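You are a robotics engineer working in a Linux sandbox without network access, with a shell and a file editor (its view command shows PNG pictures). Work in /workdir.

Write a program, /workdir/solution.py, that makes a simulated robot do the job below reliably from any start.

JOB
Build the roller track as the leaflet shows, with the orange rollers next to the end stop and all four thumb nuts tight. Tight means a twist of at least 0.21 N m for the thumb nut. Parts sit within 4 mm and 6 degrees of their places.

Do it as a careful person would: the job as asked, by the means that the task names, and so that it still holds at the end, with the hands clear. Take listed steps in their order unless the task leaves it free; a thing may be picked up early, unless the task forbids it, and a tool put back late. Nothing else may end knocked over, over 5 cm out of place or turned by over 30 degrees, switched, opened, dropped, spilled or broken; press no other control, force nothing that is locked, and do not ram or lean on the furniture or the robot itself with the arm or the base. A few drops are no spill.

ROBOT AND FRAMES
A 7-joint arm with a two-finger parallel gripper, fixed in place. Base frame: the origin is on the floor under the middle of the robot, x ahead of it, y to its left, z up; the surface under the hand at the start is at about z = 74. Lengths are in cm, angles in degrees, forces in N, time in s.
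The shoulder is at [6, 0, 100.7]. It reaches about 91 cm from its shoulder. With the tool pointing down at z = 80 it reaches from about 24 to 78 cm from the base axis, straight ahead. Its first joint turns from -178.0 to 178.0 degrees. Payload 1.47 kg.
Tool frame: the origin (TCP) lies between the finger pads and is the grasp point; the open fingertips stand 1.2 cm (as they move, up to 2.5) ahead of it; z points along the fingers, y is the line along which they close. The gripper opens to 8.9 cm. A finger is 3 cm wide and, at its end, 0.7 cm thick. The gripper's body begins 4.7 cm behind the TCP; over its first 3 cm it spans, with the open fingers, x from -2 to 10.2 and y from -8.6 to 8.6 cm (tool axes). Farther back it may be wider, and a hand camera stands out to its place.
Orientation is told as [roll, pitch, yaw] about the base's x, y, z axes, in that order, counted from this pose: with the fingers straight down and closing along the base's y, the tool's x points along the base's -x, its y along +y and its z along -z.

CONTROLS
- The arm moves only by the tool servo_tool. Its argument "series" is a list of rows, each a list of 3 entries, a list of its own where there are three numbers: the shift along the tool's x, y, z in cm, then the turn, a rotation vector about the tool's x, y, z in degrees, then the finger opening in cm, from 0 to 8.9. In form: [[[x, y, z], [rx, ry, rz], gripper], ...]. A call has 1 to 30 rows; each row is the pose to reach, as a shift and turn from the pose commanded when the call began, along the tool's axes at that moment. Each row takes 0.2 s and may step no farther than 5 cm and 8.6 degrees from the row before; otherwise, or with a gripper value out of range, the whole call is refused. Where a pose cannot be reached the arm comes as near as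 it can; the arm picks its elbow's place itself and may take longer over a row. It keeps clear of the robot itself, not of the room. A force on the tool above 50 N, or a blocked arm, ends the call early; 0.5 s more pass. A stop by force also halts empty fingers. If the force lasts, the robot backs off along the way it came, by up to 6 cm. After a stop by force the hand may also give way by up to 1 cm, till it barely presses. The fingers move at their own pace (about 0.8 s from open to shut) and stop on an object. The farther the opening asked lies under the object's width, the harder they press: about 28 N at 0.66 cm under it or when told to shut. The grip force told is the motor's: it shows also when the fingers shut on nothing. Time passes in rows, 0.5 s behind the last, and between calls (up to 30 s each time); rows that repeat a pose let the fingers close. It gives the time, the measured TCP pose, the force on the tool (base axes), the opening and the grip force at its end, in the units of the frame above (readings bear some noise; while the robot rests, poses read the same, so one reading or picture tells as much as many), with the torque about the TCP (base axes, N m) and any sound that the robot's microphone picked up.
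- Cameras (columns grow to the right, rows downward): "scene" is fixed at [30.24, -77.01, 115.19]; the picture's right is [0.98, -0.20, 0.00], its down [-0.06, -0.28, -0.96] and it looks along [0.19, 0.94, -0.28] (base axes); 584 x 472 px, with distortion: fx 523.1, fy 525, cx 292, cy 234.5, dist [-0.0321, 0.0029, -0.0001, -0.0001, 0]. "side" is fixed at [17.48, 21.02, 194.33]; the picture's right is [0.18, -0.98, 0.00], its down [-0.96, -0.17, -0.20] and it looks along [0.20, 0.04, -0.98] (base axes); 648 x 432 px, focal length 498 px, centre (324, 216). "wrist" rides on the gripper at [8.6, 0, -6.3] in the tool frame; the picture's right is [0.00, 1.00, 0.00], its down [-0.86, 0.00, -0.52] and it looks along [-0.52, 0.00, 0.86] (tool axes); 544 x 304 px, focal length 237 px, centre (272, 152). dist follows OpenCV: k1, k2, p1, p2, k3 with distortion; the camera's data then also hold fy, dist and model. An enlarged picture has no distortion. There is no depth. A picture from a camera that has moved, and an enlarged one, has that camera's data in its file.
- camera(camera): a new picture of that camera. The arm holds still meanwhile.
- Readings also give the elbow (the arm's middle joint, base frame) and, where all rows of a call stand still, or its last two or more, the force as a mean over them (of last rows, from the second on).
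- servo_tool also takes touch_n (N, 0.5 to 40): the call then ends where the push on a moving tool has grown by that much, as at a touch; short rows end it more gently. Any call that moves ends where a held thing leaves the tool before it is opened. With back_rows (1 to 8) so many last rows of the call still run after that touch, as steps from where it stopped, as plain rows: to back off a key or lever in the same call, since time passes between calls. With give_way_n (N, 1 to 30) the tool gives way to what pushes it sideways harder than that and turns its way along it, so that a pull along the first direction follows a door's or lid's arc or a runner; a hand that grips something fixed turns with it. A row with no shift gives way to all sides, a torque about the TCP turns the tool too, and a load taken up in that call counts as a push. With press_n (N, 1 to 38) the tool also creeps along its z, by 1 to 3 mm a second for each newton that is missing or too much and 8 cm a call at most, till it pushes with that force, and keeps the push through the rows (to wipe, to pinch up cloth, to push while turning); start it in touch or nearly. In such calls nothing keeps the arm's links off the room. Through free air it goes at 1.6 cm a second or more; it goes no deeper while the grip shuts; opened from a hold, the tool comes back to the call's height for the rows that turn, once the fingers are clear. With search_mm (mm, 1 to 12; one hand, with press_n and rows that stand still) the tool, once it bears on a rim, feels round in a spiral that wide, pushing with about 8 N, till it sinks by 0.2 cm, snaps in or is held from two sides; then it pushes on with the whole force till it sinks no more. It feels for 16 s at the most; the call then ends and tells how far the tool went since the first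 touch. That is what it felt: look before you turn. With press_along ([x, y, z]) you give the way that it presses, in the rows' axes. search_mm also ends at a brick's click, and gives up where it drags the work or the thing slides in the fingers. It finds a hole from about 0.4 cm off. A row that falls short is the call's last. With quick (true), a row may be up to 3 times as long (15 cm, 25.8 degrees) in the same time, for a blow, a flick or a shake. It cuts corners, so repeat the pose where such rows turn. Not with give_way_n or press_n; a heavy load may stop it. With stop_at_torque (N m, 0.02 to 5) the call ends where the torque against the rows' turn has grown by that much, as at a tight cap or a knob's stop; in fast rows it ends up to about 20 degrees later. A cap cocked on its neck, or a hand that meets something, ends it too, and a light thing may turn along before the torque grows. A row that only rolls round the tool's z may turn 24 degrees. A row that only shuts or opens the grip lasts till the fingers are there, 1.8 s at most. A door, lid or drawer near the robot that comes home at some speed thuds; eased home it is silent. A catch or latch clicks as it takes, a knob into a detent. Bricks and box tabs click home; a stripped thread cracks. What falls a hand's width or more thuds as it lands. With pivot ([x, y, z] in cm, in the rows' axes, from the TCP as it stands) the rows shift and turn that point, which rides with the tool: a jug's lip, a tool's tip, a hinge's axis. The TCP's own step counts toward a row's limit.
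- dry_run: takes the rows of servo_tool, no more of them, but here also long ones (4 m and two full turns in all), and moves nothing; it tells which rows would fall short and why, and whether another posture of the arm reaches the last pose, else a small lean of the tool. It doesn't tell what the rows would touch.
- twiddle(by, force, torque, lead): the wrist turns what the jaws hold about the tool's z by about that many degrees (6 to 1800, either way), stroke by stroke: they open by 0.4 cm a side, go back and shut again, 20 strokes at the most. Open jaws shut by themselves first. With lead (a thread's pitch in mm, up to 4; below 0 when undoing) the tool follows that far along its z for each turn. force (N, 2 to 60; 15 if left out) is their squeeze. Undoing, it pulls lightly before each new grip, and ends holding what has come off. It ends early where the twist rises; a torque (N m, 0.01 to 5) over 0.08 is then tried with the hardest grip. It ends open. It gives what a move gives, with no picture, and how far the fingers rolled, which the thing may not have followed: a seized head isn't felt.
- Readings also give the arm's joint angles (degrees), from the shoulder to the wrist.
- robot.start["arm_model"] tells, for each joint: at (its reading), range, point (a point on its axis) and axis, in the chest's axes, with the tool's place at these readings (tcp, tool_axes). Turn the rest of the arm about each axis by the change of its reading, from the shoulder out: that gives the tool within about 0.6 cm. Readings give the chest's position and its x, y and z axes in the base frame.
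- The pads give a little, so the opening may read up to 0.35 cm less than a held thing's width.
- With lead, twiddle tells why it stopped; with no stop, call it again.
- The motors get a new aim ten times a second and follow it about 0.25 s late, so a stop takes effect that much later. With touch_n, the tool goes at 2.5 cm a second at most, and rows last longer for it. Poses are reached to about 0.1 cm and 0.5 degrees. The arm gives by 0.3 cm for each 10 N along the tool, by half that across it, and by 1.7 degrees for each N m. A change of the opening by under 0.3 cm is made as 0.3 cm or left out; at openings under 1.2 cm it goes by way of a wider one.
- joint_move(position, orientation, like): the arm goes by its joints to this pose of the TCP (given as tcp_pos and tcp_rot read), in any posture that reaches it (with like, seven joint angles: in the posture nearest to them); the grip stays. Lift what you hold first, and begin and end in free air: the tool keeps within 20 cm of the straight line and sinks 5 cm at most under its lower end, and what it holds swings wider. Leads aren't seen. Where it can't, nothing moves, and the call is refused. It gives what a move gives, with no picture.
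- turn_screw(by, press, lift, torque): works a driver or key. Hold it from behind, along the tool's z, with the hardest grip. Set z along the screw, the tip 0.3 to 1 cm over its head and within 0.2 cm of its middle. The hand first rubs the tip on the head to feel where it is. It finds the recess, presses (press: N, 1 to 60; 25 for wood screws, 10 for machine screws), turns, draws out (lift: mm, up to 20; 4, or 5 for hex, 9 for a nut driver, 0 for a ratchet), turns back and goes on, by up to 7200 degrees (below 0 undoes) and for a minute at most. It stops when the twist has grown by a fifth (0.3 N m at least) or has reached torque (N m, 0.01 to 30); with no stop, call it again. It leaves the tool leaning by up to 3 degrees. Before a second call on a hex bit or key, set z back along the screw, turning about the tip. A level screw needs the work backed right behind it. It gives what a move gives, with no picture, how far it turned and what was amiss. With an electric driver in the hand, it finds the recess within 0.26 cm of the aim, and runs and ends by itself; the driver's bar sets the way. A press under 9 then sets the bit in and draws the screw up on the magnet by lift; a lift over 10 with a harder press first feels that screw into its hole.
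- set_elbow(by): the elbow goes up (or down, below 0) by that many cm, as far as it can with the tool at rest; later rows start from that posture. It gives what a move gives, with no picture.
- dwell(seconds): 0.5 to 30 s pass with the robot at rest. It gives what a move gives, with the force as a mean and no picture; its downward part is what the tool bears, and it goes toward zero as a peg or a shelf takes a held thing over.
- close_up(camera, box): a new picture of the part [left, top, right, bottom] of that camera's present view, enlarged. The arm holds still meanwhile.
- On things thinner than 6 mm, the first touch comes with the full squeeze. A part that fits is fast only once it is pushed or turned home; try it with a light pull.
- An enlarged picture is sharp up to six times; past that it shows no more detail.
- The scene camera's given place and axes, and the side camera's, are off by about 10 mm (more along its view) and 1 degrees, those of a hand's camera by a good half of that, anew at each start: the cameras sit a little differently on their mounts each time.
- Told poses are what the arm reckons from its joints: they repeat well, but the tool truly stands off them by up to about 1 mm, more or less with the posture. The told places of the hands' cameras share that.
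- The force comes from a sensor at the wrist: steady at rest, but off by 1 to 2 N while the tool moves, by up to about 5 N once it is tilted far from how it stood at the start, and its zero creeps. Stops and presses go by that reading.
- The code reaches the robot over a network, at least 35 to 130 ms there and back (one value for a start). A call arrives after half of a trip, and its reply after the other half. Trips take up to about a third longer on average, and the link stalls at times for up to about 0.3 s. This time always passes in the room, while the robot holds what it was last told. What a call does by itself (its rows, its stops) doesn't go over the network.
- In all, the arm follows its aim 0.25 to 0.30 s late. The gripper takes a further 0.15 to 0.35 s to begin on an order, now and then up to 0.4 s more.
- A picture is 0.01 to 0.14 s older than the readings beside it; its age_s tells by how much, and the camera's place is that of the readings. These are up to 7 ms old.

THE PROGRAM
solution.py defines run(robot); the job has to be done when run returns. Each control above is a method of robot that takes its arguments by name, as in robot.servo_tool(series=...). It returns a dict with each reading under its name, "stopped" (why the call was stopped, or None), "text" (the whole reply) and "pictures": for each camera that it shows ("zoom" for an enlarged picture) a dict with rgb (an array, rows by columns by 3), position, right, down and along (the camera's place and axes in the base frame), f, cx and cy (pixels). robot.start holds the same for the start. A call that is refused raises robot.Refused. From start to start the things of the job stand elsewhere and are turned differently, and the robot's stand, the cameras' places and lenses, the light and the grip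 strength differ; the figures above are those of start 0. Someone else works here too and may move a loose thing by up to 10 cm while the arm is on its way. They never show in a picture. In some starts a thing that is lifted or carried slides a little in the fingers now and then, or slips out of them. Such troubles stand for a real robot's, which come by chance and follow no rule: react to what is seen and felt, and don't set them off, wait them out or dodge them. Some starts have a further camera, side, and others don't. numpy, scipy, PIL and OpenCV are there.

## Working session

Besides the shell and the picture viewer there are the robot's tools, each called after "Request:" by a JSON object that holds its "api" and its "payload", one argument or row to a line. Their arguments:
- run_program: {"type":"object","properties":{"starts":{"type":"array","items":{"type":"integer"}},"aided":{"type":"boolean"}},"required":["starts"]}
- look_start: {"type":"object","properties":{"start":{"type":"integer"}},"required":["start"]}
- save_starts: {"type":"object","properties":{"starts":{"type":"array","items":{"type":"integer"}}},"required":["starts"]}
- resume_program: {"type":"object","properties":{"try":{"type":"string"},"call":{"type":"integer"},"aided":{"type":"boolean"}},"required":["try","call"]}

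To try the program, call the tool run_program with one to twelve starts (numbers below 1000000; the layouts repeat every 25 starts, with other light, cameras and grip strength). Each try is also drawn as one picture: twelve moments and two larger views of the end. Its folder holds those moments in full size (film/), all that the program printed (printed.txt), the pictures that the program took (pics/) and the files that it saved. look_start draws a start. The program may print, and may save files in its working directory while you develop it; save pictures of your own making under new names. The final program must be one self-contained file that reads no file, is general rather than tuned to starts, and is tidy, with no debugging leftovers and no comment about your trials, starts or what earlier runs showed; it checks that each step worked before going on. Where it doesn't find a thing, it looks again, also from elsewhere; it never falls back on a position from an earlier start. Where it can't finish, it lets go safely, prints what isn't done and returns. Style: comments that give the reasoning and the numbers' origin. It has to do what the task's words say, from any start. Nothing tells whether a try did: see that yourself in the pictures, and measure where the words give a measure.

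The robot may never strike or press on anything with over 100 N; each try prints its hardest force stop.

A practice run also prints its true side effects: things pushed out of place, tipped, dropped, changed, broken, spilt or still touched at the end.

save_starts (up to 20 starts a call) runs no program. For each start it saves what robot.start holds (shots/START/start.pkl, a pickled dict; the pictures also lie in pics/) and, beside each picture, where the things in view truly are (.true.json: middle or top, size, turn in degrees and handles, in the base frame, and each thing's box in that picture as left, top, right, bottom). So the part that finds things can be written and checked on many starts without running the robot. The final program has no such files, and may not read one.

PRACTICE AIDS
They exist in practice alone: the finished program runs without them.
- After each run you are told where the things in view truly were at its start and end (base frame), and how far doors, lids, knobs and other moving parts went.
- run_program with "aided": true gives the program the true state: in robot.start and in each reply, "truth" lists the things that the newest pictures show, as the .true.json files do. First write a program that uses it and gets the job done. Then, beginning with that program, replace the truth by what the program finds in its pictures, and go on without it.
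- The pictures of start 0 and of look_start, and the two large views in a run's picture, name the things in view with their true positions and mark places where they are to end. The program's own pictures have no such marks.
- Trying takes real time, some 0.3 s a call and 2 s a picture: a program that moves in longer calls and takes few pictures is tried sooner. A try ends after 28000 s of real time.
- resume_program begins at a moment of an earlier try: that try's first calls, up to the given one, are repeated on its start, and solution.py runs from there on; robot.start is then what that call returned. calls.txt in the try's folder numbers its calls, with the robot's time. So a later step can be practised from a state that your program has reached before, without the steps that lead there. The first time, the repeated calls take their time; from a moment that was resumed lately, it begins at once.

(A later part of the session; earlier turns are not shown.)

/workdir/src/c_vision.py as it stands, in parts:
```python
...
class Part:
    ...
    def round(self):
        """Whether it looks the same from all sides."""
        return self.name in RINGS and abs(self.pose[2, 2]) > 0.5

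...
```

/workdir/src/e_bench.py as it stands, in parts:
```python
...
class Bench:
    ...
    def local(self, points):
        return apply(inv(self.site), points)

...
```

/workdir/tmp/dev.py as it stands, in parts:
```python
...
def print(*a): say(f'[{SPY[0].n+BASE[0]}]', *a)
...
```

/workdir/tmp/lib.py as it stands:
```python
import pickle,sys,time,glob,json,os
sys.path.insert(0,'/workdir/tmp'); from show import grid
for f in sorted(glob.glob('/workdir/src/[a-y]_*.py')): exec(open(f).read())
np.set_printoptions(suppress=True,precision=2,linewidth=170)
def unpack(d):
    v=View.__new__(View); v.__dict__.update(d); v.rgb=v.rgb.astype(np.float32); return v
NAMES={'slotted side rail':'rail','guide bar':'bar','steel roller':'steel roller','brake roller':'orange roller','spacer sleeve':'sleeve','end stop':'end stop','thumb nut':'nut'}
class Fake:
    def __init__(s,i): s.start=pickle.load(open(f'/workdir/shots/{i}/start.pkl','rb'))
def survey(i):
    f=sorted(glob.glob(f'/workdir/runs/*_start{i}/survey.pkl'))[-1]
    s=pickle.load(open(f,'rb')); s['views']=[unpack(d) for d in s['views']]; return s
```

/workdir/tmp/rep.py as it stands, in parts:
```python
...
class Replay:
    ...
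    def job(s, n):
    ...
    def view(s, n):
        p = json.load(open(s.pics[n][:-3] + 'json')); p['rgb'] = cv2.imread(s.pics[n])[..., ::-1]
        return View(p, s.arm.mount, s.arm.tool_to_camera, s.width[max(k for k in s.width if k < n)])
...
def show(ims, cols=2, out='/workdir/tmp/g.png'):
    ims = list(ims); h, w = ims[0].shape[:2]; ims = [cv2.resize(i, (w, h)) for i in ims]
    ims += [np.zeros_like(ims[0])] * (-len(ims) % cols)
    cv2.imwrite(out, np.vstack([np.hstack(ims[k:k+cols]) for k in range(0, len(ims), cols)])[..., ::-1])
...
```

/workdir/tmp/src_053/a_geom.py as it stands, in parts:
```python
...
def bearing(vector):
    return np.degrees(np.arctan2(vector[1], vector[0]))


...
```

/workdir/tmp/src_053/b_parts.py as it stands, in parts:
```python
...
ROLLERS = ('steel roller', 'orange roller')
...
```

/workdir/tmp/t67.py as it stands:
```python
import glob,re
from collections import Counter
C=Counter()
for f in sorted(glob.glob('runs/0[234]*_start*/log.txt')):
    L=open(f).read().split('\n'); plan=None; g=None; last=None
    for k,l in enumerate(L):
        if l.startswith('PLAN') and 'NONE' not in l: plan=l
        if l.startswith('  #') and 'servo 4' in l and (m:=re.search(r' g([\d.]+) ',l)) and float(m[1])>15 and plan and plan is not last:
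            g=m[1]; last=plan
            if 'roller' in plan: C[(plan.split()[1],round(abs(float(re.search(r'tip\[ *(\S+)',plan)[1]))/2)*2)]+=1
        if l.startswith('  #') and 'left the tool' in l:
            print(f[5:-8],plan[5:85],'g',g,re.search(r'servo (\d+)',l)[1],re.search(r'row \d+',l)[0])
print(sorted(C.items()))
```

Request:
{"api": "run_program", "payload": {
  "starts": [175,176,177,178,179,180,181,182,183,184,185,186],
  "aided": true
}}

```text
start 175: the program ran to its end; ended at 906 s after 484 calls; force stops 0; side effects: none; picture: runs/055_start175/film.png
truly, at the start (base frame, cm): slotted side rail middle [22.8, 70.9, 75.8], turned 40.0 degrees; guide bar middle [25.1, 54.0, 74.8], turned 46.0 degrees; slotted side rail middle [26.9, 48.7, 75.8], turned 47.0 degrees; guide bar middle [22.5, 60.8, 74.8], turned 44.0 degrees; steel roller middle [69.9, -10.3, 76.2], turned 0.0 degrees; steel roller middle [74.0, -0.3, 76.2], turned 0.0 degrees; steel roller middle [76.1, 4.6, 76.2], turned 0.0 degrees; steel roller middle [80.2, 14.6, 76.2], turned 0.0 degrees; brake roller middle [71.9, -5.3, 76.2], turned 0.0 degrees; brake roller middle [78.1, 9.6, 76.2], turned 0.0 degrees; spacer sleeve middle [20.8, 28.8, 75.5], turned -58.0 degrees; spacer sleeve middle [37.2, 15.3, 75.5], turned -129.0 degrees; spacer sleeve middle [34.8, 25.6, 75.5], turned 39.0 degrees; spacer sleeve middle [54.3, 6.1, 75.5], turned -62.0 degrees; end stop middle [47.7, 7.7, 77.1], turned -44.0 degrees; thumb nut middle [20.0, 34.0, 74.8], turned 136.0 degrees
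truly, at the end (base frame, cm): slotted side rail middle [45.3, 25.5, 76.6], turned -45.0 degrees; guide bar middle [57.3, 37.5, 82.2], turned -45.0 degrees; slotted side rail middle [57.2, 37.5, 76.6], turned -45.0 degrees; guide bar middle [45.2, 25.5, 82.2], turned -45.0 degrees; steel roller middle [43.1, 39.7, 77.5], turned -45.0 degrees; steel roller middle [46.3, 36.4, 77.5], turned -45.0 degrees; steel roller middle [49.6, 33.2, 77.5], turned -45.0 degrees; steel roller middle [52.9, 29.8, 77.5], turned -45.0 degrees; brake roller middle [56.1, 26.6, 77.5], turned -45.0 degrees; brake roller middle [59.4, 23.4, 77.5], turned -45.0 degrees; spacer sleeve middle [46.6, 48.1, 79.9], turned -68.0 degrees; spacer sleeve middle [67.9, 26.9, 79.9], turned -98.0 degrees; spacer sleeve middle [34.7, 36.1, 79.9], turned 37.0 degrees; spacer sleeve middle [55.9, 14.8, 79.9], turned -36.0 degrees; end stop middle [61.9, 20.8, 77.9], turned -45.0 degrees; thumb nut middle [67.9, 26.9, 84.5], turned 20.0 degrees
[484] The track is built; its nuts bear 0.30, 0.30, 0.30, 0.30 N m.

start 176: the program ran to its end; ended at 981 s after 514 calls; force stops 0; side effects: none; picture: runs/055_start176/film.png
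truly, at the start (base frame, cm): slotted side rail middle [62.5, 18.5, 75.8], turned 0.0 degrees; guide bar middle [60.8, 31.6, 74.8], turned 0.0 degrees; slotted side rail middle [59.9, 23.7, 75.8], turned 6.0 degrees; guide bar middle [60.3, 36.6, 74.8], turned 1.0 degrees; steel roller middle [54.6, -42.2, 76.2], turned 0.0 degrees; steel roller middle [65.4, -42.1, 76.2], turned 0.0 degrees; steel roller middle [70.8, -42.0, 76.2], turned 0.0 degrees; steel roller middle [81.6, -41.9, 76.2], turned 0.0 degrees; brake roller middle [60.0, -42.1, 76.2], turned 0.0 degrees; brake roller middle [76.2, -42.0, 76.2], turned 0.0 degrees; spacer sleeve middle [51.7, -5.8, 75.5], turned -60.0 degrees; spacer sleeve middle [54.1, 10.8, 75.5], turned 81.0 degrees; spacer sleeve middle [48.5, -16.9, 75.5], turned -112.0 degrees; spacer sleeve middle [52.0, -27.8, 75.5], turned -49.0 degrees; end stop middle [49.8, -11.7, 77.1], turned -97.0 degrees; thumb nut middle [46.5, 11.3, 74.8], turned -57.0 degrees
truly, at the end (base frame, cm): slotted side rail middle [60.0, -4.0, 76.6], turned -90.0 degrees; guide bar middle [76.9, -4.1, 82.2], turned -90.0 degrees; slotted side rail middle [77.0, -4.0, 76.6], turned -90.0 degrees; guide bar middle [60.0, -4.0, 82.2], turned -90.0 degrees; steel roller middle [68.6, 7.5, 77.5], turned -90.0 degrees; steel roller middle [68.7, 3.0, 77.5], turned -90.0 degrees; steel roller middle [68.7, -1.7, 77.5], turned -90.0 degrees; steel roller middle [68.7, -6.3, 77.5], turned -90.0 degrees; brake roller middle [68.6, -10.9, 77.5], turned -90.0 degrees; brake roller middle [68.5, -15.5, 77.5], turned -90.0 degrees; spacer sleeve middle [77.0, -19.1, 79.9], turned -122.0 degrees; spacer sleeve middle [60.0, 11.0, 79.9], turned 82.0 degrees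; spacer sleeve middle [77.0, 10.9, 79.9], turned -51.0 degrees; spacer sleeve middle [60.0, -19.0, 79.9], turned -38.0 degrees; end stop middle [68.4, -19.0, 77.9], turned -90.0 degrees; thumb nut middle [77.0, -19.0, 84.5], turned -102.0 degrees
[514] The track is built; its nuts bear 0.30, 0.30, 0.30, 0.30 N m.

start 177: the program ran to its end; ended at 913 s after 490 calls; force stops 0; side effects: none; picture: runs/055_start177/film.png
truly, at the start (base frame, cm): slotted side rail middle [63.1, 14.5, 75.8], turned 179.0 degrees; guide bar middle [62.5, 25.2, 74.8], turned 0.0 degrees; slotted side rail middle [63.3, 19.2, 75.8], turned 0.0 degrees; guide bar middle [58.5, 38.4, 74.8], turned 146.0 degrees; steel roller middle [49.4, -44.7, 76.2], turned 0.0 degrees; steel roller middle [60.2, -45.5, 76.2], turned 0.0 degrees; steel roller middle [65.6, -45.8, 76.2], turned 0.0 degrees; steel roller middle [76.4, -46.5, 76.2], turned 0.0 degrees; brake roller middle [54.8, -45.1, 76.2], turned 0.0 degrees; brake roller middle [71.0, -46.2, 76.2], turned 0.0 degrees; spacer sleeve middle [50.9, 7.5, 75.5], turned -76.0 degrees; spacer sleeve middle [42.7, -10.1, 75.5], turned 160.0 degrees; spacer sleeve middle [51.3, -26.2, 75.5], turned 17.0 degrees; spacer sleeve middle [54.9, -8.9, 75.5], turned 0.0 degrees; end stop middle [50.0, -31.8, 77.1], turned -91.0 degrees; thumb nut middle [53.4, -1.2, 74.8], turned -147.0 degrees
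truly, at the end (base frame, cm): slotted side rail middle [77.0, -9.1, 76.6], turned 90.0 degrees; guide bar middle [77.1, -9.0, 82.2], turned -90.0 degrees; slotted side rail middle [60.0, -9.0, 76.6], turned -90.0 degrees; guide bar middle [60.0, -9.1, 82.2], turned 90.0 degrees; steel roller middle [68.6, 2.4, 77.5], turned -90.0 degrees; steel roller middle [68.6, -2.2, 77.5], turned -90.0 degrees; steel roller middle [68.6, -6.8, 77.5], turned -90.0 degrees; steel roller middle [68.6, -11.3, 77.5], turned -90.0 degrees; brake roller middle [68.4, -16.0, 77.5], turned -90.0 degrees; brake roller middle [68.5, -20.5, 77.5], turned -90.0 degrees; spacer sleeve middle [77.0, -24.1, 79.9], turned -152.0 degrees; spacer sleeve middle [77.0, 6.0, 79.9], turned -141.0 degrees; spacer sleeve middle [60.0, -24.1, 79.9], turned 33.0 degrees; spacer sleeve middle [60.0, 6.0, 79.9], turned 17.0 degrees; end stop middle [68.6, -24.1, 77.9], turned -90.0 degrees; thumb nut middle [60.0, 6.0, 84.5], turned 179.0 degrees
[490] The track is built; its nuts bear 0.30, 0.30, 0.30, 0.30 N m.

start 178: the program ran to its end; ended at 941 s after 509 calls; force stops 0; side effects: none; picture: runs/055_start178/film.png
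truly, at the start (base frame, cm): slotted side rail middle [71.1, 29.6, 75.8], turned -1.0 degrees; guide bar middle [64.0, 40.4, 74.8], turned 0.0 degrees; slotted side rail middle [75.8, 34.8, 75.8], turned -179.0 degrees; guide bar middle [68.4, 51.9, 74.8], turned 28.0 degrees; steel roller middle [57.0, -33.1, 76.2], turned 0.0 degrees; steel roller middle [67.7, -31.7, 76.2], turned 0.0 degrees; steel roller middle [73.0, -30.9, 76.2], turned 0.0 degrees; steel roller middle [83.7, -29.5, 76.2], turned 0.0 degrees; brake roller middle [62.3, -32.4, 76.2], turned 0.0 degrees; brake roller middle [78.4, -30.2, 76.2], turned 0.0 degrees; spacer sleeve middle [48.1, -3.0, 75.5], turned -176.0 degrees; spacer sleeve middle [61.7, -15.5, 75.5], turned 156.0 degrees; spacer sleeve middle [59.9, 23.7, 75.5], turned 38.0 degrees; spacer sleeve middle [68.4, -14.5, 75.5], turned -103.0 degrees; end stop middle [55.3, -11.1, 77.1], turned 11.0 degrees; thumb nut middle [51.8, 23.2, 74.8], turned 15.0 degrees
truly, at the end (base frame, cm): slotted side rail middle [82.1, 6.0, 76.6], turned 90.0 degrees; guide bar middle [82.0, 6.1, 82.2], turned 90.0 degrees; slotted side rail middle [65.1, 6.0, 76.6], turned -90.0 degrees; guide bar middle [65.0, 5.9, 82.2], turned 90.0 degrees; steel roller middle [73.6, 17.5, 77.5], turned -90.0 degrees; steel roller middle [73.6, 12.9, 77.5], turned -90.0 degrees; steel roller middle [73.5, 8.3, 77.5], turned -90.0 degrees; steel roller middle [73.6, 3.8, 77.5], turned -90.0 degrees; brake roller middle [73.6, -0.9, 77.5], turned -90.0 degrees; brake roller middle [73.6, -5.5, 77.5], turned -90.0 degrees; spacer sleeve middle [82.0, 21.0, 79.9], turned -146.0 degrees; spacer sleeve middle [82.0, -9.0, 79.9], turned 141.0 degrees;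 spacer sleeve middle [65.0, 21.1, 79.9], turned 37.0 degrees; spacer sleeve middle [65.0, -9.0, 79.9], turned -43.0 degrees; end stop middle [73.6, -8.9, 77.9], turned 90.0 degrees; thumb nut middle [65.0, 21.0, 84.5], turned 74.0 degrees
[509] The track is built; its nuts bear 0.30, 0.30, 0.30, 0.30 N m.

start 179: the program ran to its end; ended at 1347 s after 708 calls; force stops 0; side effects: none; picture: runs/055_start179/film.png
truly, at the start (base frame, cm): slotted side rail middle [60.7, 8.7, 75.8], turned 6.0 degrees; guide bar middle [62.6, 20.0, 74.8], turned 1.0 degrees; slotted side rail middle [70.5, 15.5, 75.8], turned 0.0 degrees; guide bar middle [63.8, 26.3, 74.8], turned -7.0 degrees; steel roller middle [49.4, -53.4, 76.2], turned 0.0 degrees; steel roller middle [60.1, -51.9, 76.2], turned 0.0 degrees; steel roller middle [65.4, -51.1, 76.2], turned 0.0 degrees; steel roller middle [76.1, -49.6, 76.2], turned 0.0 degrees; brake roller middle [54.7, -52.6, 76.2], turned 0.0 degrees; brake roller middle [70.8, -50.3, 76.2], turned 0.0 degrees; spacer sleeve middle [48.3, -10.5, 75.5], turned 86.0 degrees; spacer sleeve middle [42.4, -2.8, 75.5], turned 151.0 degrees; spacer sleeve middle [54.7, -3.2, 75.5], turned -63.0 degrees; spacer sleeve middle [53.0, -33.5, 75.5], turned 9.0 degrees; end stop middle [49.9, -27.1, 77.1], turned 75.0 degrees; thumb nut middle [47.9, 1.1, 74.8], turned 143.0 degrees
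truly, at the end (base frame, cm): slotted side rail middle [77.1, -14.1, 76.6], turned -90.0 degrees; guide bar middle [77.0, -14.0, 82.2], turned 90.0 degrees; slotted side rail middle [59.9, -14.1, 76.6], turned -90.0 degrees; guide bar middle [62.5, 16.7, 75.1], turned -23.0 degrees; steel roller middle [68.5, -2.6, 77.5], turned -90.0 degrees; steel roller middle [68.5, -7.2, 77.5], turned -90.0 degrees; steel roller middle [68.4, -11.8, 77.5], turned 90.0 degrees; steel roller middle [68.5, -16.4, 77.5], turned -90.0 degrees; brake roller middle [68.4, -20.9, 77.5], turned -90.0 degrees; brake roller middle [68.5, -25.6, 77.5], turned -90.0 degrees; spacer sleeve middle [77.0, -29.1, 79.9], turned 26.0 degrees; spacer sleeve middle [77.0, 1.0, 79.9], turned -149.0 degrees; spacer sleeve middle [60.0, 0.9, 79.9], turned -64.0 degrees; spacer sleeve middle [60.0, -29.1, 79.9], turned 24.0 degrees; end stop middle [68.5, -29.0, 77.9], turned 90.0 degrees; thumb nut middle [47.9, 1.1, 74.8], turned 143.0 degrees
[70] Trouble: the rail is no longer where it was
[407] ['heard: thud']
[407] Trouble: stopped in row 12: the held thing left the tool; the commanded pose is now the measured one
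FALLEN none cpu13 [(array([-30.74,  -6.01,   0.26]), -23.0, 90)]
[447] Trouble: the bar is not where it was
FALLEN none cpu12 [(array([-30.74,  -6.01,   0.26]), -23.0, 90)]
[488] Trouble: the bar is not where it was
FALLEN none cpu15 [(array([-30.74,  -6.01,   0.26]), -23.0, 90)]
[565] Trouble: the bar is not where it was
FALLEN none cpu14 [(array([-30.74,  -6.01,   0.26]), -23.0, 90)]
[642] Trouble: the bar is not where it was
FALLEN none cpu15 [(array([-30.74,  -6.01,   0.26]), -23.0, 90)]
[704] Trouble: the bar is not where it was
[704] Stopped: six tries at one step have failed
[708] Not done: fit bar, fit nut, fit nut, fit nut, fit nut

start 180: the program ran to its end; ended at 1005 s after 567 calls; force stops 0; side effects: none; picture: runs/055_start180/film.png
truly, at the start (base frame, cm): slotted side rail middle [63.1, 14.7, 75.8], turned 178.0 degrees; guide bar middle [62.5, 40.1, 74.8], turned 172.0 degrees; slotted side rail middle [55.8, 20.2, 75.8], turned 1.0 degrees; guide bar middle [72.6, 29.0, 74.8], turned 0.0 degrees; steel roller middle [51.3, -37.6, 76.2], turned 0.0 degrees; steel roller middle [62.0, -39.0, 76.2], turned 0.0 degrees; steel roller middle [67.4, -39.7, 76.2], turned 0.0 degrees; steel roller middle [78.1, -41.2, 76.2], turned 0.0 degrees; brake roller middle [56.7, -38.3, 76.2], turned 0.0 degrees; brake roller middle [72.7, -40.5, 76.2], turned 0.0 degrees; spacer sleeve middle [51.4, 32.5, 75.5], turned 109.0 degrees; spacer sleeve middle [48.9, 8.5, 75.5], turned -21.0 degrees; spacer sleeve middle [42.7, -38.5, 75.5], turned 176.0 degrees; spacer sleeve middle [40.6, -19.0, 75.5], turned 94.0 degrees; end stop middle [45.5, -23.5, 77.1], turned 0.0 degrees; thumb nut middle [42.2, 9.6, 74.8], turned -162.0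 degrees
truly, at the end (base frame, cm): slotted side rail middle [72.0, -9.0, 76.6], turned 90.0 degrees; guide bar middle [72.0, -9.1, 82.2], turned 90.0 degrees; slotted side rail middle [55.0, -9.0, 76.6], turned -90.0 degrees; guide bar middle [55.0, -9.0, 82.2], turned -90.0 degrees; steel roller middle [63.5, 2.5, 77.5], turned -90.0 degrees; steel roller middle [63.6, -2.1, 77.5], turned -90.0 degrees; steel roller middle [63.5, -6.7, 77.5], turned -90.0 degrees; steel roller middle [63.6, -11.3, 77.5], turned -90.0 degrees; brake roller middle [63.6, -15.9, 77.5], turned -90.0 degrees; brake roller middle [63.4, -20.6, 77.5], turned -90.0 degrees; spacer sleeve middle [54.9, -24.0, 79.9], turned 40.0 degrees; spacer sleeve middle [72.0, -24.1, 79.9], turned -50.0 degrees; spacer sleeve middle [55.0, 6.0, 79.9], turned -139.0 degrees; spacer sleeve middle [72.0, 6.0, 79.9], turned 124.0 degrees; end stop middle [63.5, -24.0, 77.9], turned 90.0 degrees; thumb nut middle [72.0, 6.0, 84.5], turned -86.0 degrees
[77] ['heard: thud']
[77] Trouble: stopped in row 25: the held thing left the tool; the commanded pose is now the measured one
FALLEN rail [-0.74  1.8   1.73] [   0.41  -21.47 -176.76] TRUE[ 0.43 -0.   -0.02] yaw-88.0 tilt0 cpu100
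[451] Trouble: the bar is no longer where it was
[567] The track is built; its nuts bear 0.30, 0.30, 0.30, 0.30 N m.

start 181: the program ran to its end; ended at 838 s after 470 calls; force stops 0; side effects: none; picture: runs/055_start181/film.png
truly, at the start (base frame, cm): slotted side rail middle [59.5, 25.6, 75.8], turned -4.0 degrees; guide bar middle [63.2, 36.2, 74.8], turned 3.0 degrees; slotted side rail middle [69.6, 48.4, 75.8], turned -172.0 degrees; guide bar middle [63.9, 41.8, 74.8], turned 1.0 degrees; steel roller middle [54.5, -41.6, 76.2], turned 0.0 degrees; steel roller middle [64.3, -37.0, 76.2], turned 0.0 degrees; steel roller middle [69.2, -34.7, 76.2], turned 0.0 degrees; steel roller middle [79.0, -30.2, 76.2], turned 0.0 degrees; brake roller middle [59.4, -39.3, 76.2], turned 0.0 degrees; brake roller middle [74.1, -32.5, 76.2], turned 0.0 degrees; spacer sleeve middle [45.4, -7.0, 75.5], turned 116.0 degrees; spacer sleeve middle [59.8, 30.8, 75.5], turned 27.0 degrees; spacer sleeve middle [55.0, 19.2, 75.5], turned -170.0 degrees; spacer sleeve middle [53.0, 0.0, 75.5], turned -4.0 degrees; end stop middle [52.2, -15.0, 77.1], turned -22.0 degrees; thumb nut middle [50.6, 17.1, 74.8], turned -97.0 degrees
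truly, at the end (base frame, cm): slotted side rail middle [77.1, 0.9, 76.6], turned 90.0 degrees; guide bar middle [77.0, 0.9, 82.2], turned 90.0 degrees; slotted side rail middle [60.0, 0.9, 76.6], turned -90.0 degrees; guide bar middle [60.1, 1.0, 82.2], turned 90.0 degrees; steel roller middle [68.5, 12.5, 77.5], turned -90.0 degrees; steel roller middle [68.6, 7.9, 77.5], turned -90.0 degrees; steel roller middle [68.6, 3.3, 77.5], turned -90.0 degrees; steel roller middle [68.6, -1.4, 77.5], turned -90.0 degrees; brake roller middle [68.5, -6.0, 77.5], turned -90.0 degrees; brake roller middle [68.5, -10.6, 77.5], turned -90.0 degrees; spacer sleeve middle [77.1, 15.9, 79.9], turned 101.0 degrees; spacer sleeve middle [60.0, -14.0, 79.9], turned -18.0 degrees; spacer sleeve middle [60.0, 16.0, 79.9], turned -173.0 degrees; spacer sleeve middle [77.0, -14.0, 79.9], turned -20.0 degrees; end stop middle [68.6, -14.0, 77.9], turned -90.0 degrees; thumb nut middle [60.0, -14.0, 84.5], turned 144.0 degrees
[470] The track is built; its nuts bear 0.30, 0.30, 0.30, 0.30 N m.

start 182: the program ran to its end; ended at 926 s after 483 calls; force stops 0; side effects: none; picture: runs/055_start182/film.png
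truly, at the start (base frame, cm): slotted side rail middle [18.0, 66.9, 75.8], turned 48.0 degrees; guide bar middle [25.6, 51.6, 74.8], turned 38.0 degrees; slotted side rail middle [27.2, 43.2, 75.8], turned 47.0 degrees; guide bar middle [25.7, 62.9, 74.8], turned 45.0 degrees; steel roller middle [67.8, -11.0, 76.2], turned 0.0 degrees; steel roller middle [72.7, -1.4, 76.2], turned 0.0 degrees; steel roller middle [75.2, 3.4, 76.2], turned 0.0 degrees; steel roller middle [80.2, 13.0, 76.2], turned 0.0 degrees; brake roller middle [70.3, -6.2, 76.2], turned 0.0 degrees; brake roller middle [77.7, 8.2, 76.2], turned 0.0 degrees; spacer sleeve middle [45.5, 14.6, 75.5], turned -28.0 degrees; spacer sleeve middle [29.5, 28.9, 75.5], turned -52.0 degrees; spacer sleeve middle [40.4, 21.6, 75.5], turned -167.0 degrees; spacer sleeve middle [64.0, 14.5, 75.5], turned -33.0 degrees; end stop middle [50.8, 5.0, 77.1], turned 63.0 degrees; thumb nut middle [28.7, 35.1, 74.8], turned -144.0 degrees
truly, at the end (base frame, cm): slotted side rail middle [45.3, 25.5, 76.6], turned -45.0 degrees; guide bar middle [57.3, 37.6, 82.2], turned -45.0 degrees; slotted side rail middle [57.3, 37.5, 76.6], turned -45.0 degrees; guide bar middle [45.2, 25.5, 82.2], turned -45.0 degrees; steel roller middle [43.2, 39.6, 77.5], turned -45.0 degrees; steel roller middle [46.4, 36.4, 77.5], turned -45.0 degrees; steel roller middle [49.7, 33.1, 77.5], turned -45.0 degrees; steel roller middle [53.0, 29.9, 77.5], turned -45.0 degrees; brake roller middle [56.2, 26.6, 77.5], turned -45.0 degrees; brake roller middle [59.5, 23.4, 77.5], turned -45.0 degrees; spacer sleeve middle [34.6, 36.1, 79.9], turned -20.0 degrees; spacer sleeve middle [46.7, 48.1, 79.9], turned -31.0 degrees; spacer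 sleeve middle [67.9, 26.9, 79.9], turned -170.0 degrees; spacer sleeve middle [55.9, 14.9, 79.9], turned 9.0 degrees; end stop middle [61.9, 20.9, 77.9], turned 135.0 degrees; thumb nut middle [55.8, 14.9, 84.5], turned -37.0 degrees
[483] The track is built; its nuts bear 0.30, 0.30, 0.30, 0.30 N m.

start 183: the program ran to its end; ended at 978 s after 516 calls; force stops 0; side effects: none; picture: runs/055_start183/film.png
truly, at the start (base frame, cm): slotted side rail middle [58.9, 24.7, 75.8], turned 178.0 degrees; guide bar middle [64.2, 35.4, 74.8], turned 1.0 degrees; slotted side rail middle [68.5, 29.6, 75.8], turned 2.0 degrees; guide bar middle [57.9, 40.7, 74.8], turned 1.0 degrees; steel roller middle [53.2, -33.7, 76.2], turned 180.0 degrees; steel roller middle [63.8, -35.7, 76.2], turned 180.0 degrees; steel roller middle [69.1, -36.7, 76.2], turned 180.0 degrees; steel roller middle [79.7, -38.7, 76.2], turned 180.0 degrees; brake roller middle [58.5, -34.7, 76.2], turned 180.0 degrees; brake roller middle [74.4, -37.7, 76.2], turned 180.0 degrees; spacer sleeve middle [47.3, 46.3, 75.5], turned 41.0 degrees; spacer sleeve middle [49.6, -2.7, 75.5], turned 48.0 degrees; spacer sleeve middle [45.2, -11.2, 75.5], turned 55.0 degrees; spacer sleeve middle [55.3, -20.1, 75.5], turned -76.0 degrees; end stop middle [41.1, -26.4, 77.1], turned 147.0 degrees; thumb nut middle [39.8, 19.1, 74.8], turned -79.0 degrees
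truly, at the end (base frame, cm): slotted side rail middle [72.1, 1.0, 76.6], turned -90.0 degrees; guide bar middle [55.0, 1.0, 82.2], turned 90.0 degrees; slotted side rail middle [54.9, 1.0, 76.6], turned 90.0 degrees; guide bar middle [72.0, 1.0, 82.2], turned 90.0 degrees; steel roller middle [63.6, 12.5, 77.5], turned -90.0 degrees; steel roller middle [63.6, 7.9, 77.5], turned -90.0 degrees; steel roller middle [63.6, 3.2, 77.5], turned -90.0 degrees; steel roller middle [63.7, -1.3, 77.5], turned -90.0 degrees; brake roller middle [63.7, -5.9, 77.5], turned -90.0 degrees; brake roller middle [63.5, -10.6, 77.5], turned -90.0 degrees; spacer sleeve middle [55.0, -14.0, 79.9], turned -20.0 degrees; spacer sleeve middle [72.1, -14.0, 79.9], turned 33.0 degrees; spacer sleeve middle [72.0, 16.0, 79.9], turned 70.0 degrees; spacer sleeve middle [54.9, 15.9, 79.9], turned -2.0 degrees; end stop middle [63.6, -14.0, 77.9], turned -90.0 degrees; thumb nut middle [55.0, 16.0, 84.5], turned -20.0 degrees
[516] The track is built; its nuts bear 0.30, 0.30, 0.30, 0.30 N m.

start 184: the program ran to its end; ended at 903 s after 500 calls; force stops 0; side effects: none; picture: runs/055_start184/film.png
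truly, at the start (base frame, cm): slotted side rail middle [60.7, 12.1, 75.8], turned 1.0 degrees; guide bar middle [65.2, 43.5, 74.8], turned 13.0 degrees; slotted side rail middle [62.7, 19.6, 75.8], turned 0.0 degrees; guide bar middle [54.8, 32.6, 74.8], turned -179.0 degrees; steel roller middle [47.3, -43.0, 76.2], turned 0.0 degrees; steel roller middle [58.0, -42.5, 76.2], turned 0.0 degrees; steel roller middle [63.4, -42.2, 76.2], turned 0.0 degrees; steel roller middle [74.2, -41.7, 76.2], turned 0.0 degrees; brake roller middle [52.6, -42.8, 76.2], turned 0.0 degrees; brake roller middle [68.8, -41.9, 76.2], turned 0.0 degrees; spacer sleeve middle [46.1, -10.7, 75.5], turned -143.0 degrees; spacer sleeve middle [74.1, 26.4, 75.5], turned -170.0 degrees; spacer sleeve middle [58.1, -29.8, 75.5], turned 133.0 degrees; spacer sleeve middle [40.7, -6.0, 75.5], turned -50.0 degrees; end stop middle [43.8, -21.1, 77.1], turned -174.0 degrees; thumb nut middle [40.7, 13.2, 74.8], turned 167.0 degrees
truly, at the end (base frame, cm): slotted side rail middle [72.0, -9.0, 76.6], turned -90.0 degrees; guide bar middle [55.0, -9.1, 82.2], turned -90.0 degrees; slotted side rail middle [55.0, -9.0, 76.6], turned -90.0 degrees; guide bar middle [72.0, -9.0, 82.2], turned 90.0 degrees; steel roller middle [63.5, 2.5, 77.5], turned -90.0 degrees; steel roller middle [63.5, -2.1, 77.5], turned -90.0 degrees; steel roller middle [63.6, -6.7, 77.5], turned -90.0 degrees; steel roller middle [63.6, -11.3, 77.5], turned -90.0 degrees; brake roller middle [63.5, -16.0, 77.5], turned -90.0 degrees; brake roller middle [63.4, -20.5, 77.5], turned -90.0 degrees; spacer sleeve middle [72.0, -24.1, 79.9], turned -143.0 degrees; spacer sleeve middle [55.0, -24.0, 79.9], turned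 -140.0 degrees; spacer sleeve middle [55.0, 5.9, 79.9], turned -166.0 degrees; spacer sleeve middle [72.0, 6.0, 79.9], turned -35.0 degrees; end stop middle [63.6, -24.1, 77.9], turned -90.0 degrees; thumb nut middle [72.0, -24.0, 84.5], turned 65.0 degrees
[331] Trouble: the sleeve is no longer where it was
[500] The track is built; its nuts bear 0.30, 0.30, 0.30, 0.30 N m.

start 185: the program ran to its end; ended at 928 s after 509 calls; force stops 0; side effects: none; picture: runs/055_start185/film.png
truly, at the start (base frame, cm): slotted side rail middle [56.8, 26.7, 75.8], turned 1.0 degrees; guide bar middle [52.5, 40.2, 74.8], turned 0.0 degrees; slotted side rail middle [56.9, 33.9, 75.8], turned -7.0 degrees; guide bar middle [49.1, 54.6, 74.8], turned 39.0 degrees; steel roller middle [37.0, -30.4, 76.2], turned 0.0 degrees; steel roller middle [47.8, -29.2, 76.2], turned 0.0 degrees; steel roller middle [53.1, -28.6, 76.2], turned 0.0 degrees; steel roller middle [63.9, -27.4, 76.2], turned 0.0 degrees; brake roller middle [42.4, -29.8, 76.2], turned 0.0 degrees; brake roller middle [58.5, -28.0, 76.2], turned 0.0 degrees; spacer sleeve middle [40.6, 9.4, 75.5], turned -91.0 degrees; spacer sleeve middle [34.6, 7.1, 75.5], turned -53.0 degrees; spacer sleeve middle [52.8, -15.5, 75.5], turned 125.0 degrees; spacer sleeve middle [40.6, 4.3, 75.5], turned 139.0 degrees; end stop middle [42.4, -10.2, 77.1], turned -154.0 degrees; thumb nut middle [35.7, 27.5, 74.8], turned 156.0 degrees
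truly, at the end (base frame, cm): slotted side rail middle [67.0, 6.0, 76.6], turned 90.0 degrees; guide bar middle [67.0, 6.0, 82.2], turned 90.0 degrees; slotted side rail middle [50.0, 6.1, 76.6], turned 90.0 degrees; guide bar middle [49.9, 6.1, 82.2], turned 90.0 degrees; steel roller middle [58.5, 17.5, 77.5], turned -90.0 degrees; steel roller middle [58.5, 13.0, 77.5], turned -90.0 degrees; steel roller middle [58.5, 8.4, 77.5], turned -90.0 degrees; steel roller middle [58.5, 3.8, 77.5], turned -90.0 degrees; brake roller middle [58.5, -0.8, 77.5], turned -90.0 degrees; brake roller middle [58.5, -5.4, 77.5], turned -90.0 degrees; spacer sleeve middle [49.9, 21.0, 79.9], turned -65.0 degrees; spacer sleeve middle [67.0, 21.0, 79.9], turned -53.0 degrees; spacer sleeve middle [50.0, -8.9, 79.9], turned 170.0 degrees; spacer sleeve middle [66.9, -9.0, 79.9], turned 125.0 degrees; end stop middle [58.5, -8.9, 77.9], turned -90.0 degrees; thumb nut middle [50.0, -9.0, 84.5], turned 22.0 degrees
[315] Trouble: the sleeve is no longer where it was
[509] The track is built; its nuts bear 0.30, 0.30, 0.30, 0.30 N m.

start 186: the program ran to its end; ended at 444 s after 182 calls; force stops 0; side effects: none; picture: runs/055_start186/film.png
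truly, at the start (base frame, cm): slotted side rail middle [55.1, 8.0, 75.8], turned -3.0 degrees; guide bar middle [51.8, 20.1, 74.8], turned 0.0 degrees; slotted side rail middle [59.5, 14.6, 75.8], turned 6.0 degrees; guide bar middle [61.8, 29.7, 74.8], turned 173.0 degrees; steel roller middle [45.3, -45.3, 76.2], turned 0.0 degrees; steel roller middle [55.6, -48.7, 76.2], turned 0.0 degrees; steel roller middle [60.7, -50.3, 76.2], turned 0.0 degrees; steel roller middle [71.0, -53.7, 76.2], turned 0.0 degrees; brake roller middle [50.4, -47.0, 76.2], turned 0.0 degrees; brake roller middle [65.8, -52.0, 76.2], turned 0.0 degrees; spacer sleeve middle [36.4, -19.9, 75.5], turned 122.0 degrees; spacer sleeve middle [37.6, -14.7, 75.5], turned -85.0 degrees; spacer sleeve middle [60.3, -34.7, 75.5], turned 44.0 degrees; spacer sleeve middle [33.7, -38.1, 75.5], turned 56.0 degrees; end stop middle [37.3, -31.9, 77.1], turned -86.0 degrees; thumb nut middle [42.8, -2.2, 74.8], turned 21.0 degrees
truly, at the end (base frame, cm): slotted side rail middle [67.0, -14.0, 76.6], turned -90.0 degrees; guide bar middle [51.7, 20.5, 74.8], turned 2.0 degrees; slotted side rail middle [59.2, 17.3, 75.0], turned 3.0 degrees; guide bar middle [61.8, 29.7, 74.8], turned 173.0 degrees; steel roller middle [45.3, -45.3, 76.2], turned 0.0 degrees; steel roller middle [55.6, -48.7, 76.2], turned 0.0 degrees; steel roller middle [60.7, -50.3, 76.2], turned 0.0 degrees; steel roller middle [71.0, -53.7, 76.2], turned 0.0 degrees; brake roller middle [50.4, -47.0, 76.2], turned 0.0 degrees; brake roller middle [65.8, -52.0, 76.2], turned 0.0 degrees; spacer sleeve middle [36.4, -19.9, 75.5], turned 122.0 degrees; spacer sleeve middle [37.6, -14.7, 75.5], turned -85.0 degrees; spacer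 sleeve middle [60.3, -34.7, 75.5], turned 44.0 degrees; spacer sleeve middle [33.7, -38.1, 75.5], turned 56.0 degrees; end stop middle [37.3, -31.9, 77.1], turned -86.0 degrees; thumb nut middle [42.8, -2.2, 74.8], turned 21.0 degrees
[105] Trouble: stopped in row 5: the held thing left the tool; the commanded pose is now the measured one
FALLEN none cpu107 [(array([-31.33,   0.72,   0.24]), 3.0, 90)]
[151] Trouble: the rail cannot be gripped as its place needs
[158] Trouble: the rail cannot be gripped as its place needs
[165] Trouble: the rail cannot be gripped as its place needs
[172] Trouble: the rail cannot be gripped as its place needs
[179] Trouble: the rail cannot be gripped as its place needs
[179] Stopped: six tries at one step have failed
[182] Not done: fit rail, fit steel roller, fit steel roller, fit steel roller, fit steel roller, fit orange roller, fit orange roller, fit end stop, fit sleeve, fit sleeve, fit sleeve, fit sleeve, fit bar, fit bar, fit nut, fit nut, fit nut, fit nut
```

```bash
cd /workdir; cat > tmp/t74.py <<'EOF'
exec(open('/workdir/tmp/rep.py').read())
r=Replay('055_start186'); job=r.job(r.states[-1][1]); b=job.bench
for p in b.parts:
    if not p.fitted and p.name not in ROLLERS: print(p.name,b.local(p.place),round(p.heading-bearing(b.site[:3,0])),p.upright)
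n=[k for k in sorted(r.pics) if k>r.states[-1][1]][:4]
ims=[r.view(k).rgb.astype(np.uint8) for k in n]
show([ims[0],ims[2],ims[1],ims[3]])
print(r.states)
EOF
python3 tmp/t74.py; grep -v "  #" runs/055_start186/log.txt | sed -n '/\[105\]/,/\[151\]/p' | uniq -c -w 14 | cut -c1-150; python3 tmp/t67.py | tail -32 | cut -c1-170
```

```text
end stop [ 17.9  -21.23   2.3 ] 94 True
sleeve [  0.65 -20.89   0.7 ] 90 True
sleeve [ 24.14 -24.82   0.7 ] 90 True
sleeve [  5.92 -22.14   0.7 ] 90 True
sleeve [20.68  1.77  0.7 ] 90 True
bar [-43.82   3.29   0.  ] 263 True
nut [-11.85 -15.68   0.  ] 90 True
nut [  0.8  -14.95   0.  ] 90 True
nut [ -5.63 -15.71   0.  ] 90 True
nut [  6.93 -15.92   0.  ] 90 True
bar [-34.48  -6.8    0.  ] 92 True
rail [-31.36   0.75   0.2 ] 93 False
[('rail', 66), ('rail', 92), ('rail', 145), ('rail', 153), ('rail', 160), ('rail', 167), ('rail', 174)]
      1 SAY [105] Trouble: stopped in row 5: the held thing left the tool; the commanded pose is now the measured one
      1 LEAFLET [ 0.2  15.94 -0.8 ] [0.   0.   2.95] 0.7894736842105263
      1 SAY FALLEN none cpu107 [(array([-31.33,   0.72,   0.24]), 3.0, 90)]
      1 RECOGNISE 19 cpu19.4
      1 ==== rail [ 0.  -8.5  1.8]
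      1 STATE 145
      1 RECOGNISE 19 cpu5.2
     12 PLAN rail NONE cpu2.2
      1 ERRAND rail None cpu20.8
      2 PLAN bar NONE cpu1.0
      1 ERRAND bar None cpu2.8
      1 SAY [151] Trouble: the rail cannot be gripped as its place needs
031_start10 rail at [-27.95  -1.61   1.  ] p-0 tip[ 0.   0.  -0.6] r0/0 sw-41/82 o3.2 cpu0.0 g 28.2 28 row 7
031_start30 rail at [-28.3   -2.41   1.  ] p-0 tip[ 0.   0.  -0.6] r0/0 sw-18/-82 o3.2 cpu0. g 28.0 29 row 5
031_start30 rail at [-28.55  -2.57   1.  ] p-0 tip[ 0.   0.  -0.6] r0/0 sw-16/-82 o3.2 cpu0. g 28.0 29 row 5
033_start29 rail at [-22.63  -7.81   1.  ] p-15 tip[-0.53  0.   -0.19] r0/0 sw-3/101 o3.2 cp g 25.1 28 row 4
033_start36 nut at [  0.79 -14.94   0.  ] p5 tip[ 0.1   0.   -0.39] r0/0 sw52/-31 o4.1 cpu1. g 28.0 22 row 5
037_start51 rail at [-22.48  -5.98   1.  ] p-0 tip[ 0.   0.  -0.6] r0/0 sw-18/-86 o3.2 cpu0. g 28.2 27 row 5
037_start51 sleeve at [  1.78 -16.86   0.7 ] p10 tip[ 0.3   0.   -0.22] r0/0 sw52/-0 o3.2 cp g 27.2 24 row 4
038_start53 bar at [-45.91  -5.09   0.  ] p25 tip[0.32 0.   0.12] r0/0 sw-12/85 o3.400000000 g 27.5 30 row 5
038_start54 steel roller at [35.55  7.56  1.35] p25 tip[-4.03  0.    0.06] r15/15 sw-56/9 o3 g 27.5 28 row 27
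038_start59 rail at [-21.08  -2.86   1.  ] p-0 tip[ 0.   0.  -0.6] r0/0 sw-11/-82 o3.2 cpu0. g 27.2 29 row 18
038_start75 sleeve at [-19.56 -23.48   0.7 ] p-0 tip[ 0.   0.  -0.5] r0/0 sw-3/-5 o3.2 cpu1. g 27.5 25 row 10
040_start80 rail at [-23.69  -0.42   1.  ] p-0 tip[ 0.   0.  -0.6] r0/0 sw-17/-80 o3.2 cpu0. g 27.9 27 row 8
042_start80 rail at [-26.92  -0.11   0.2 ] p0 tip[ 0.   -0.87 -0.  ] r90/90 sw-20/46 o4.8 cp g 28.6 29 row 8
044_start102 rail at [-9.15 -2.2   1.8 ] p5 tip[ 0.2   0.   -0.46] r0/0 sw-57/-83 o3.2 cpu0.3 g 27.7 20 row 12
047_start126 steel roller at [37.87 13.13  1.35] p30 tip[-6.11  0.    0.18] r20/0 sw-76/-54 o g 20.9 25 row 23
047_start127 bar at [-47.47 -10.05   0.  ] p-0 tip[ 0.    0.   -0.55] r0/0 sw-70/-81 o3.40000 g 28.4 30 row 8
047_start128 bar at [-45.88  -5.13   0.  ] p25 tip[0.32 0.   0.12] r0/0 sw-12/85 o3.400000000 g 21.0 30 row 4
047_start129 steel roller at [35.52  7.58  1.35] p25 tip[-4.03  0.    0.06] r15/15 sw-56/10 o g 27.9 28 row 22
047_start131 rail at [-47.4    1.08   1.  ] p25 tip[0.8  0.   0.08] r0/0 sw-29/89 o3.2 cpu0.3 g 28.0 30 row 5
047_start132 bar at [-40.21   4.15   0.  ] p-0 tip[ 0.    0.   -0.55] r0/0 sw-27/-78 o3.40000 g 27.6 29 row 6
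[(('orange', 0), 97), (('orange', 2), 1), (('steel', 0), 210), (('steel', 2), 8), (('steel', 4), 15), (('steel', 6), 13)]
```

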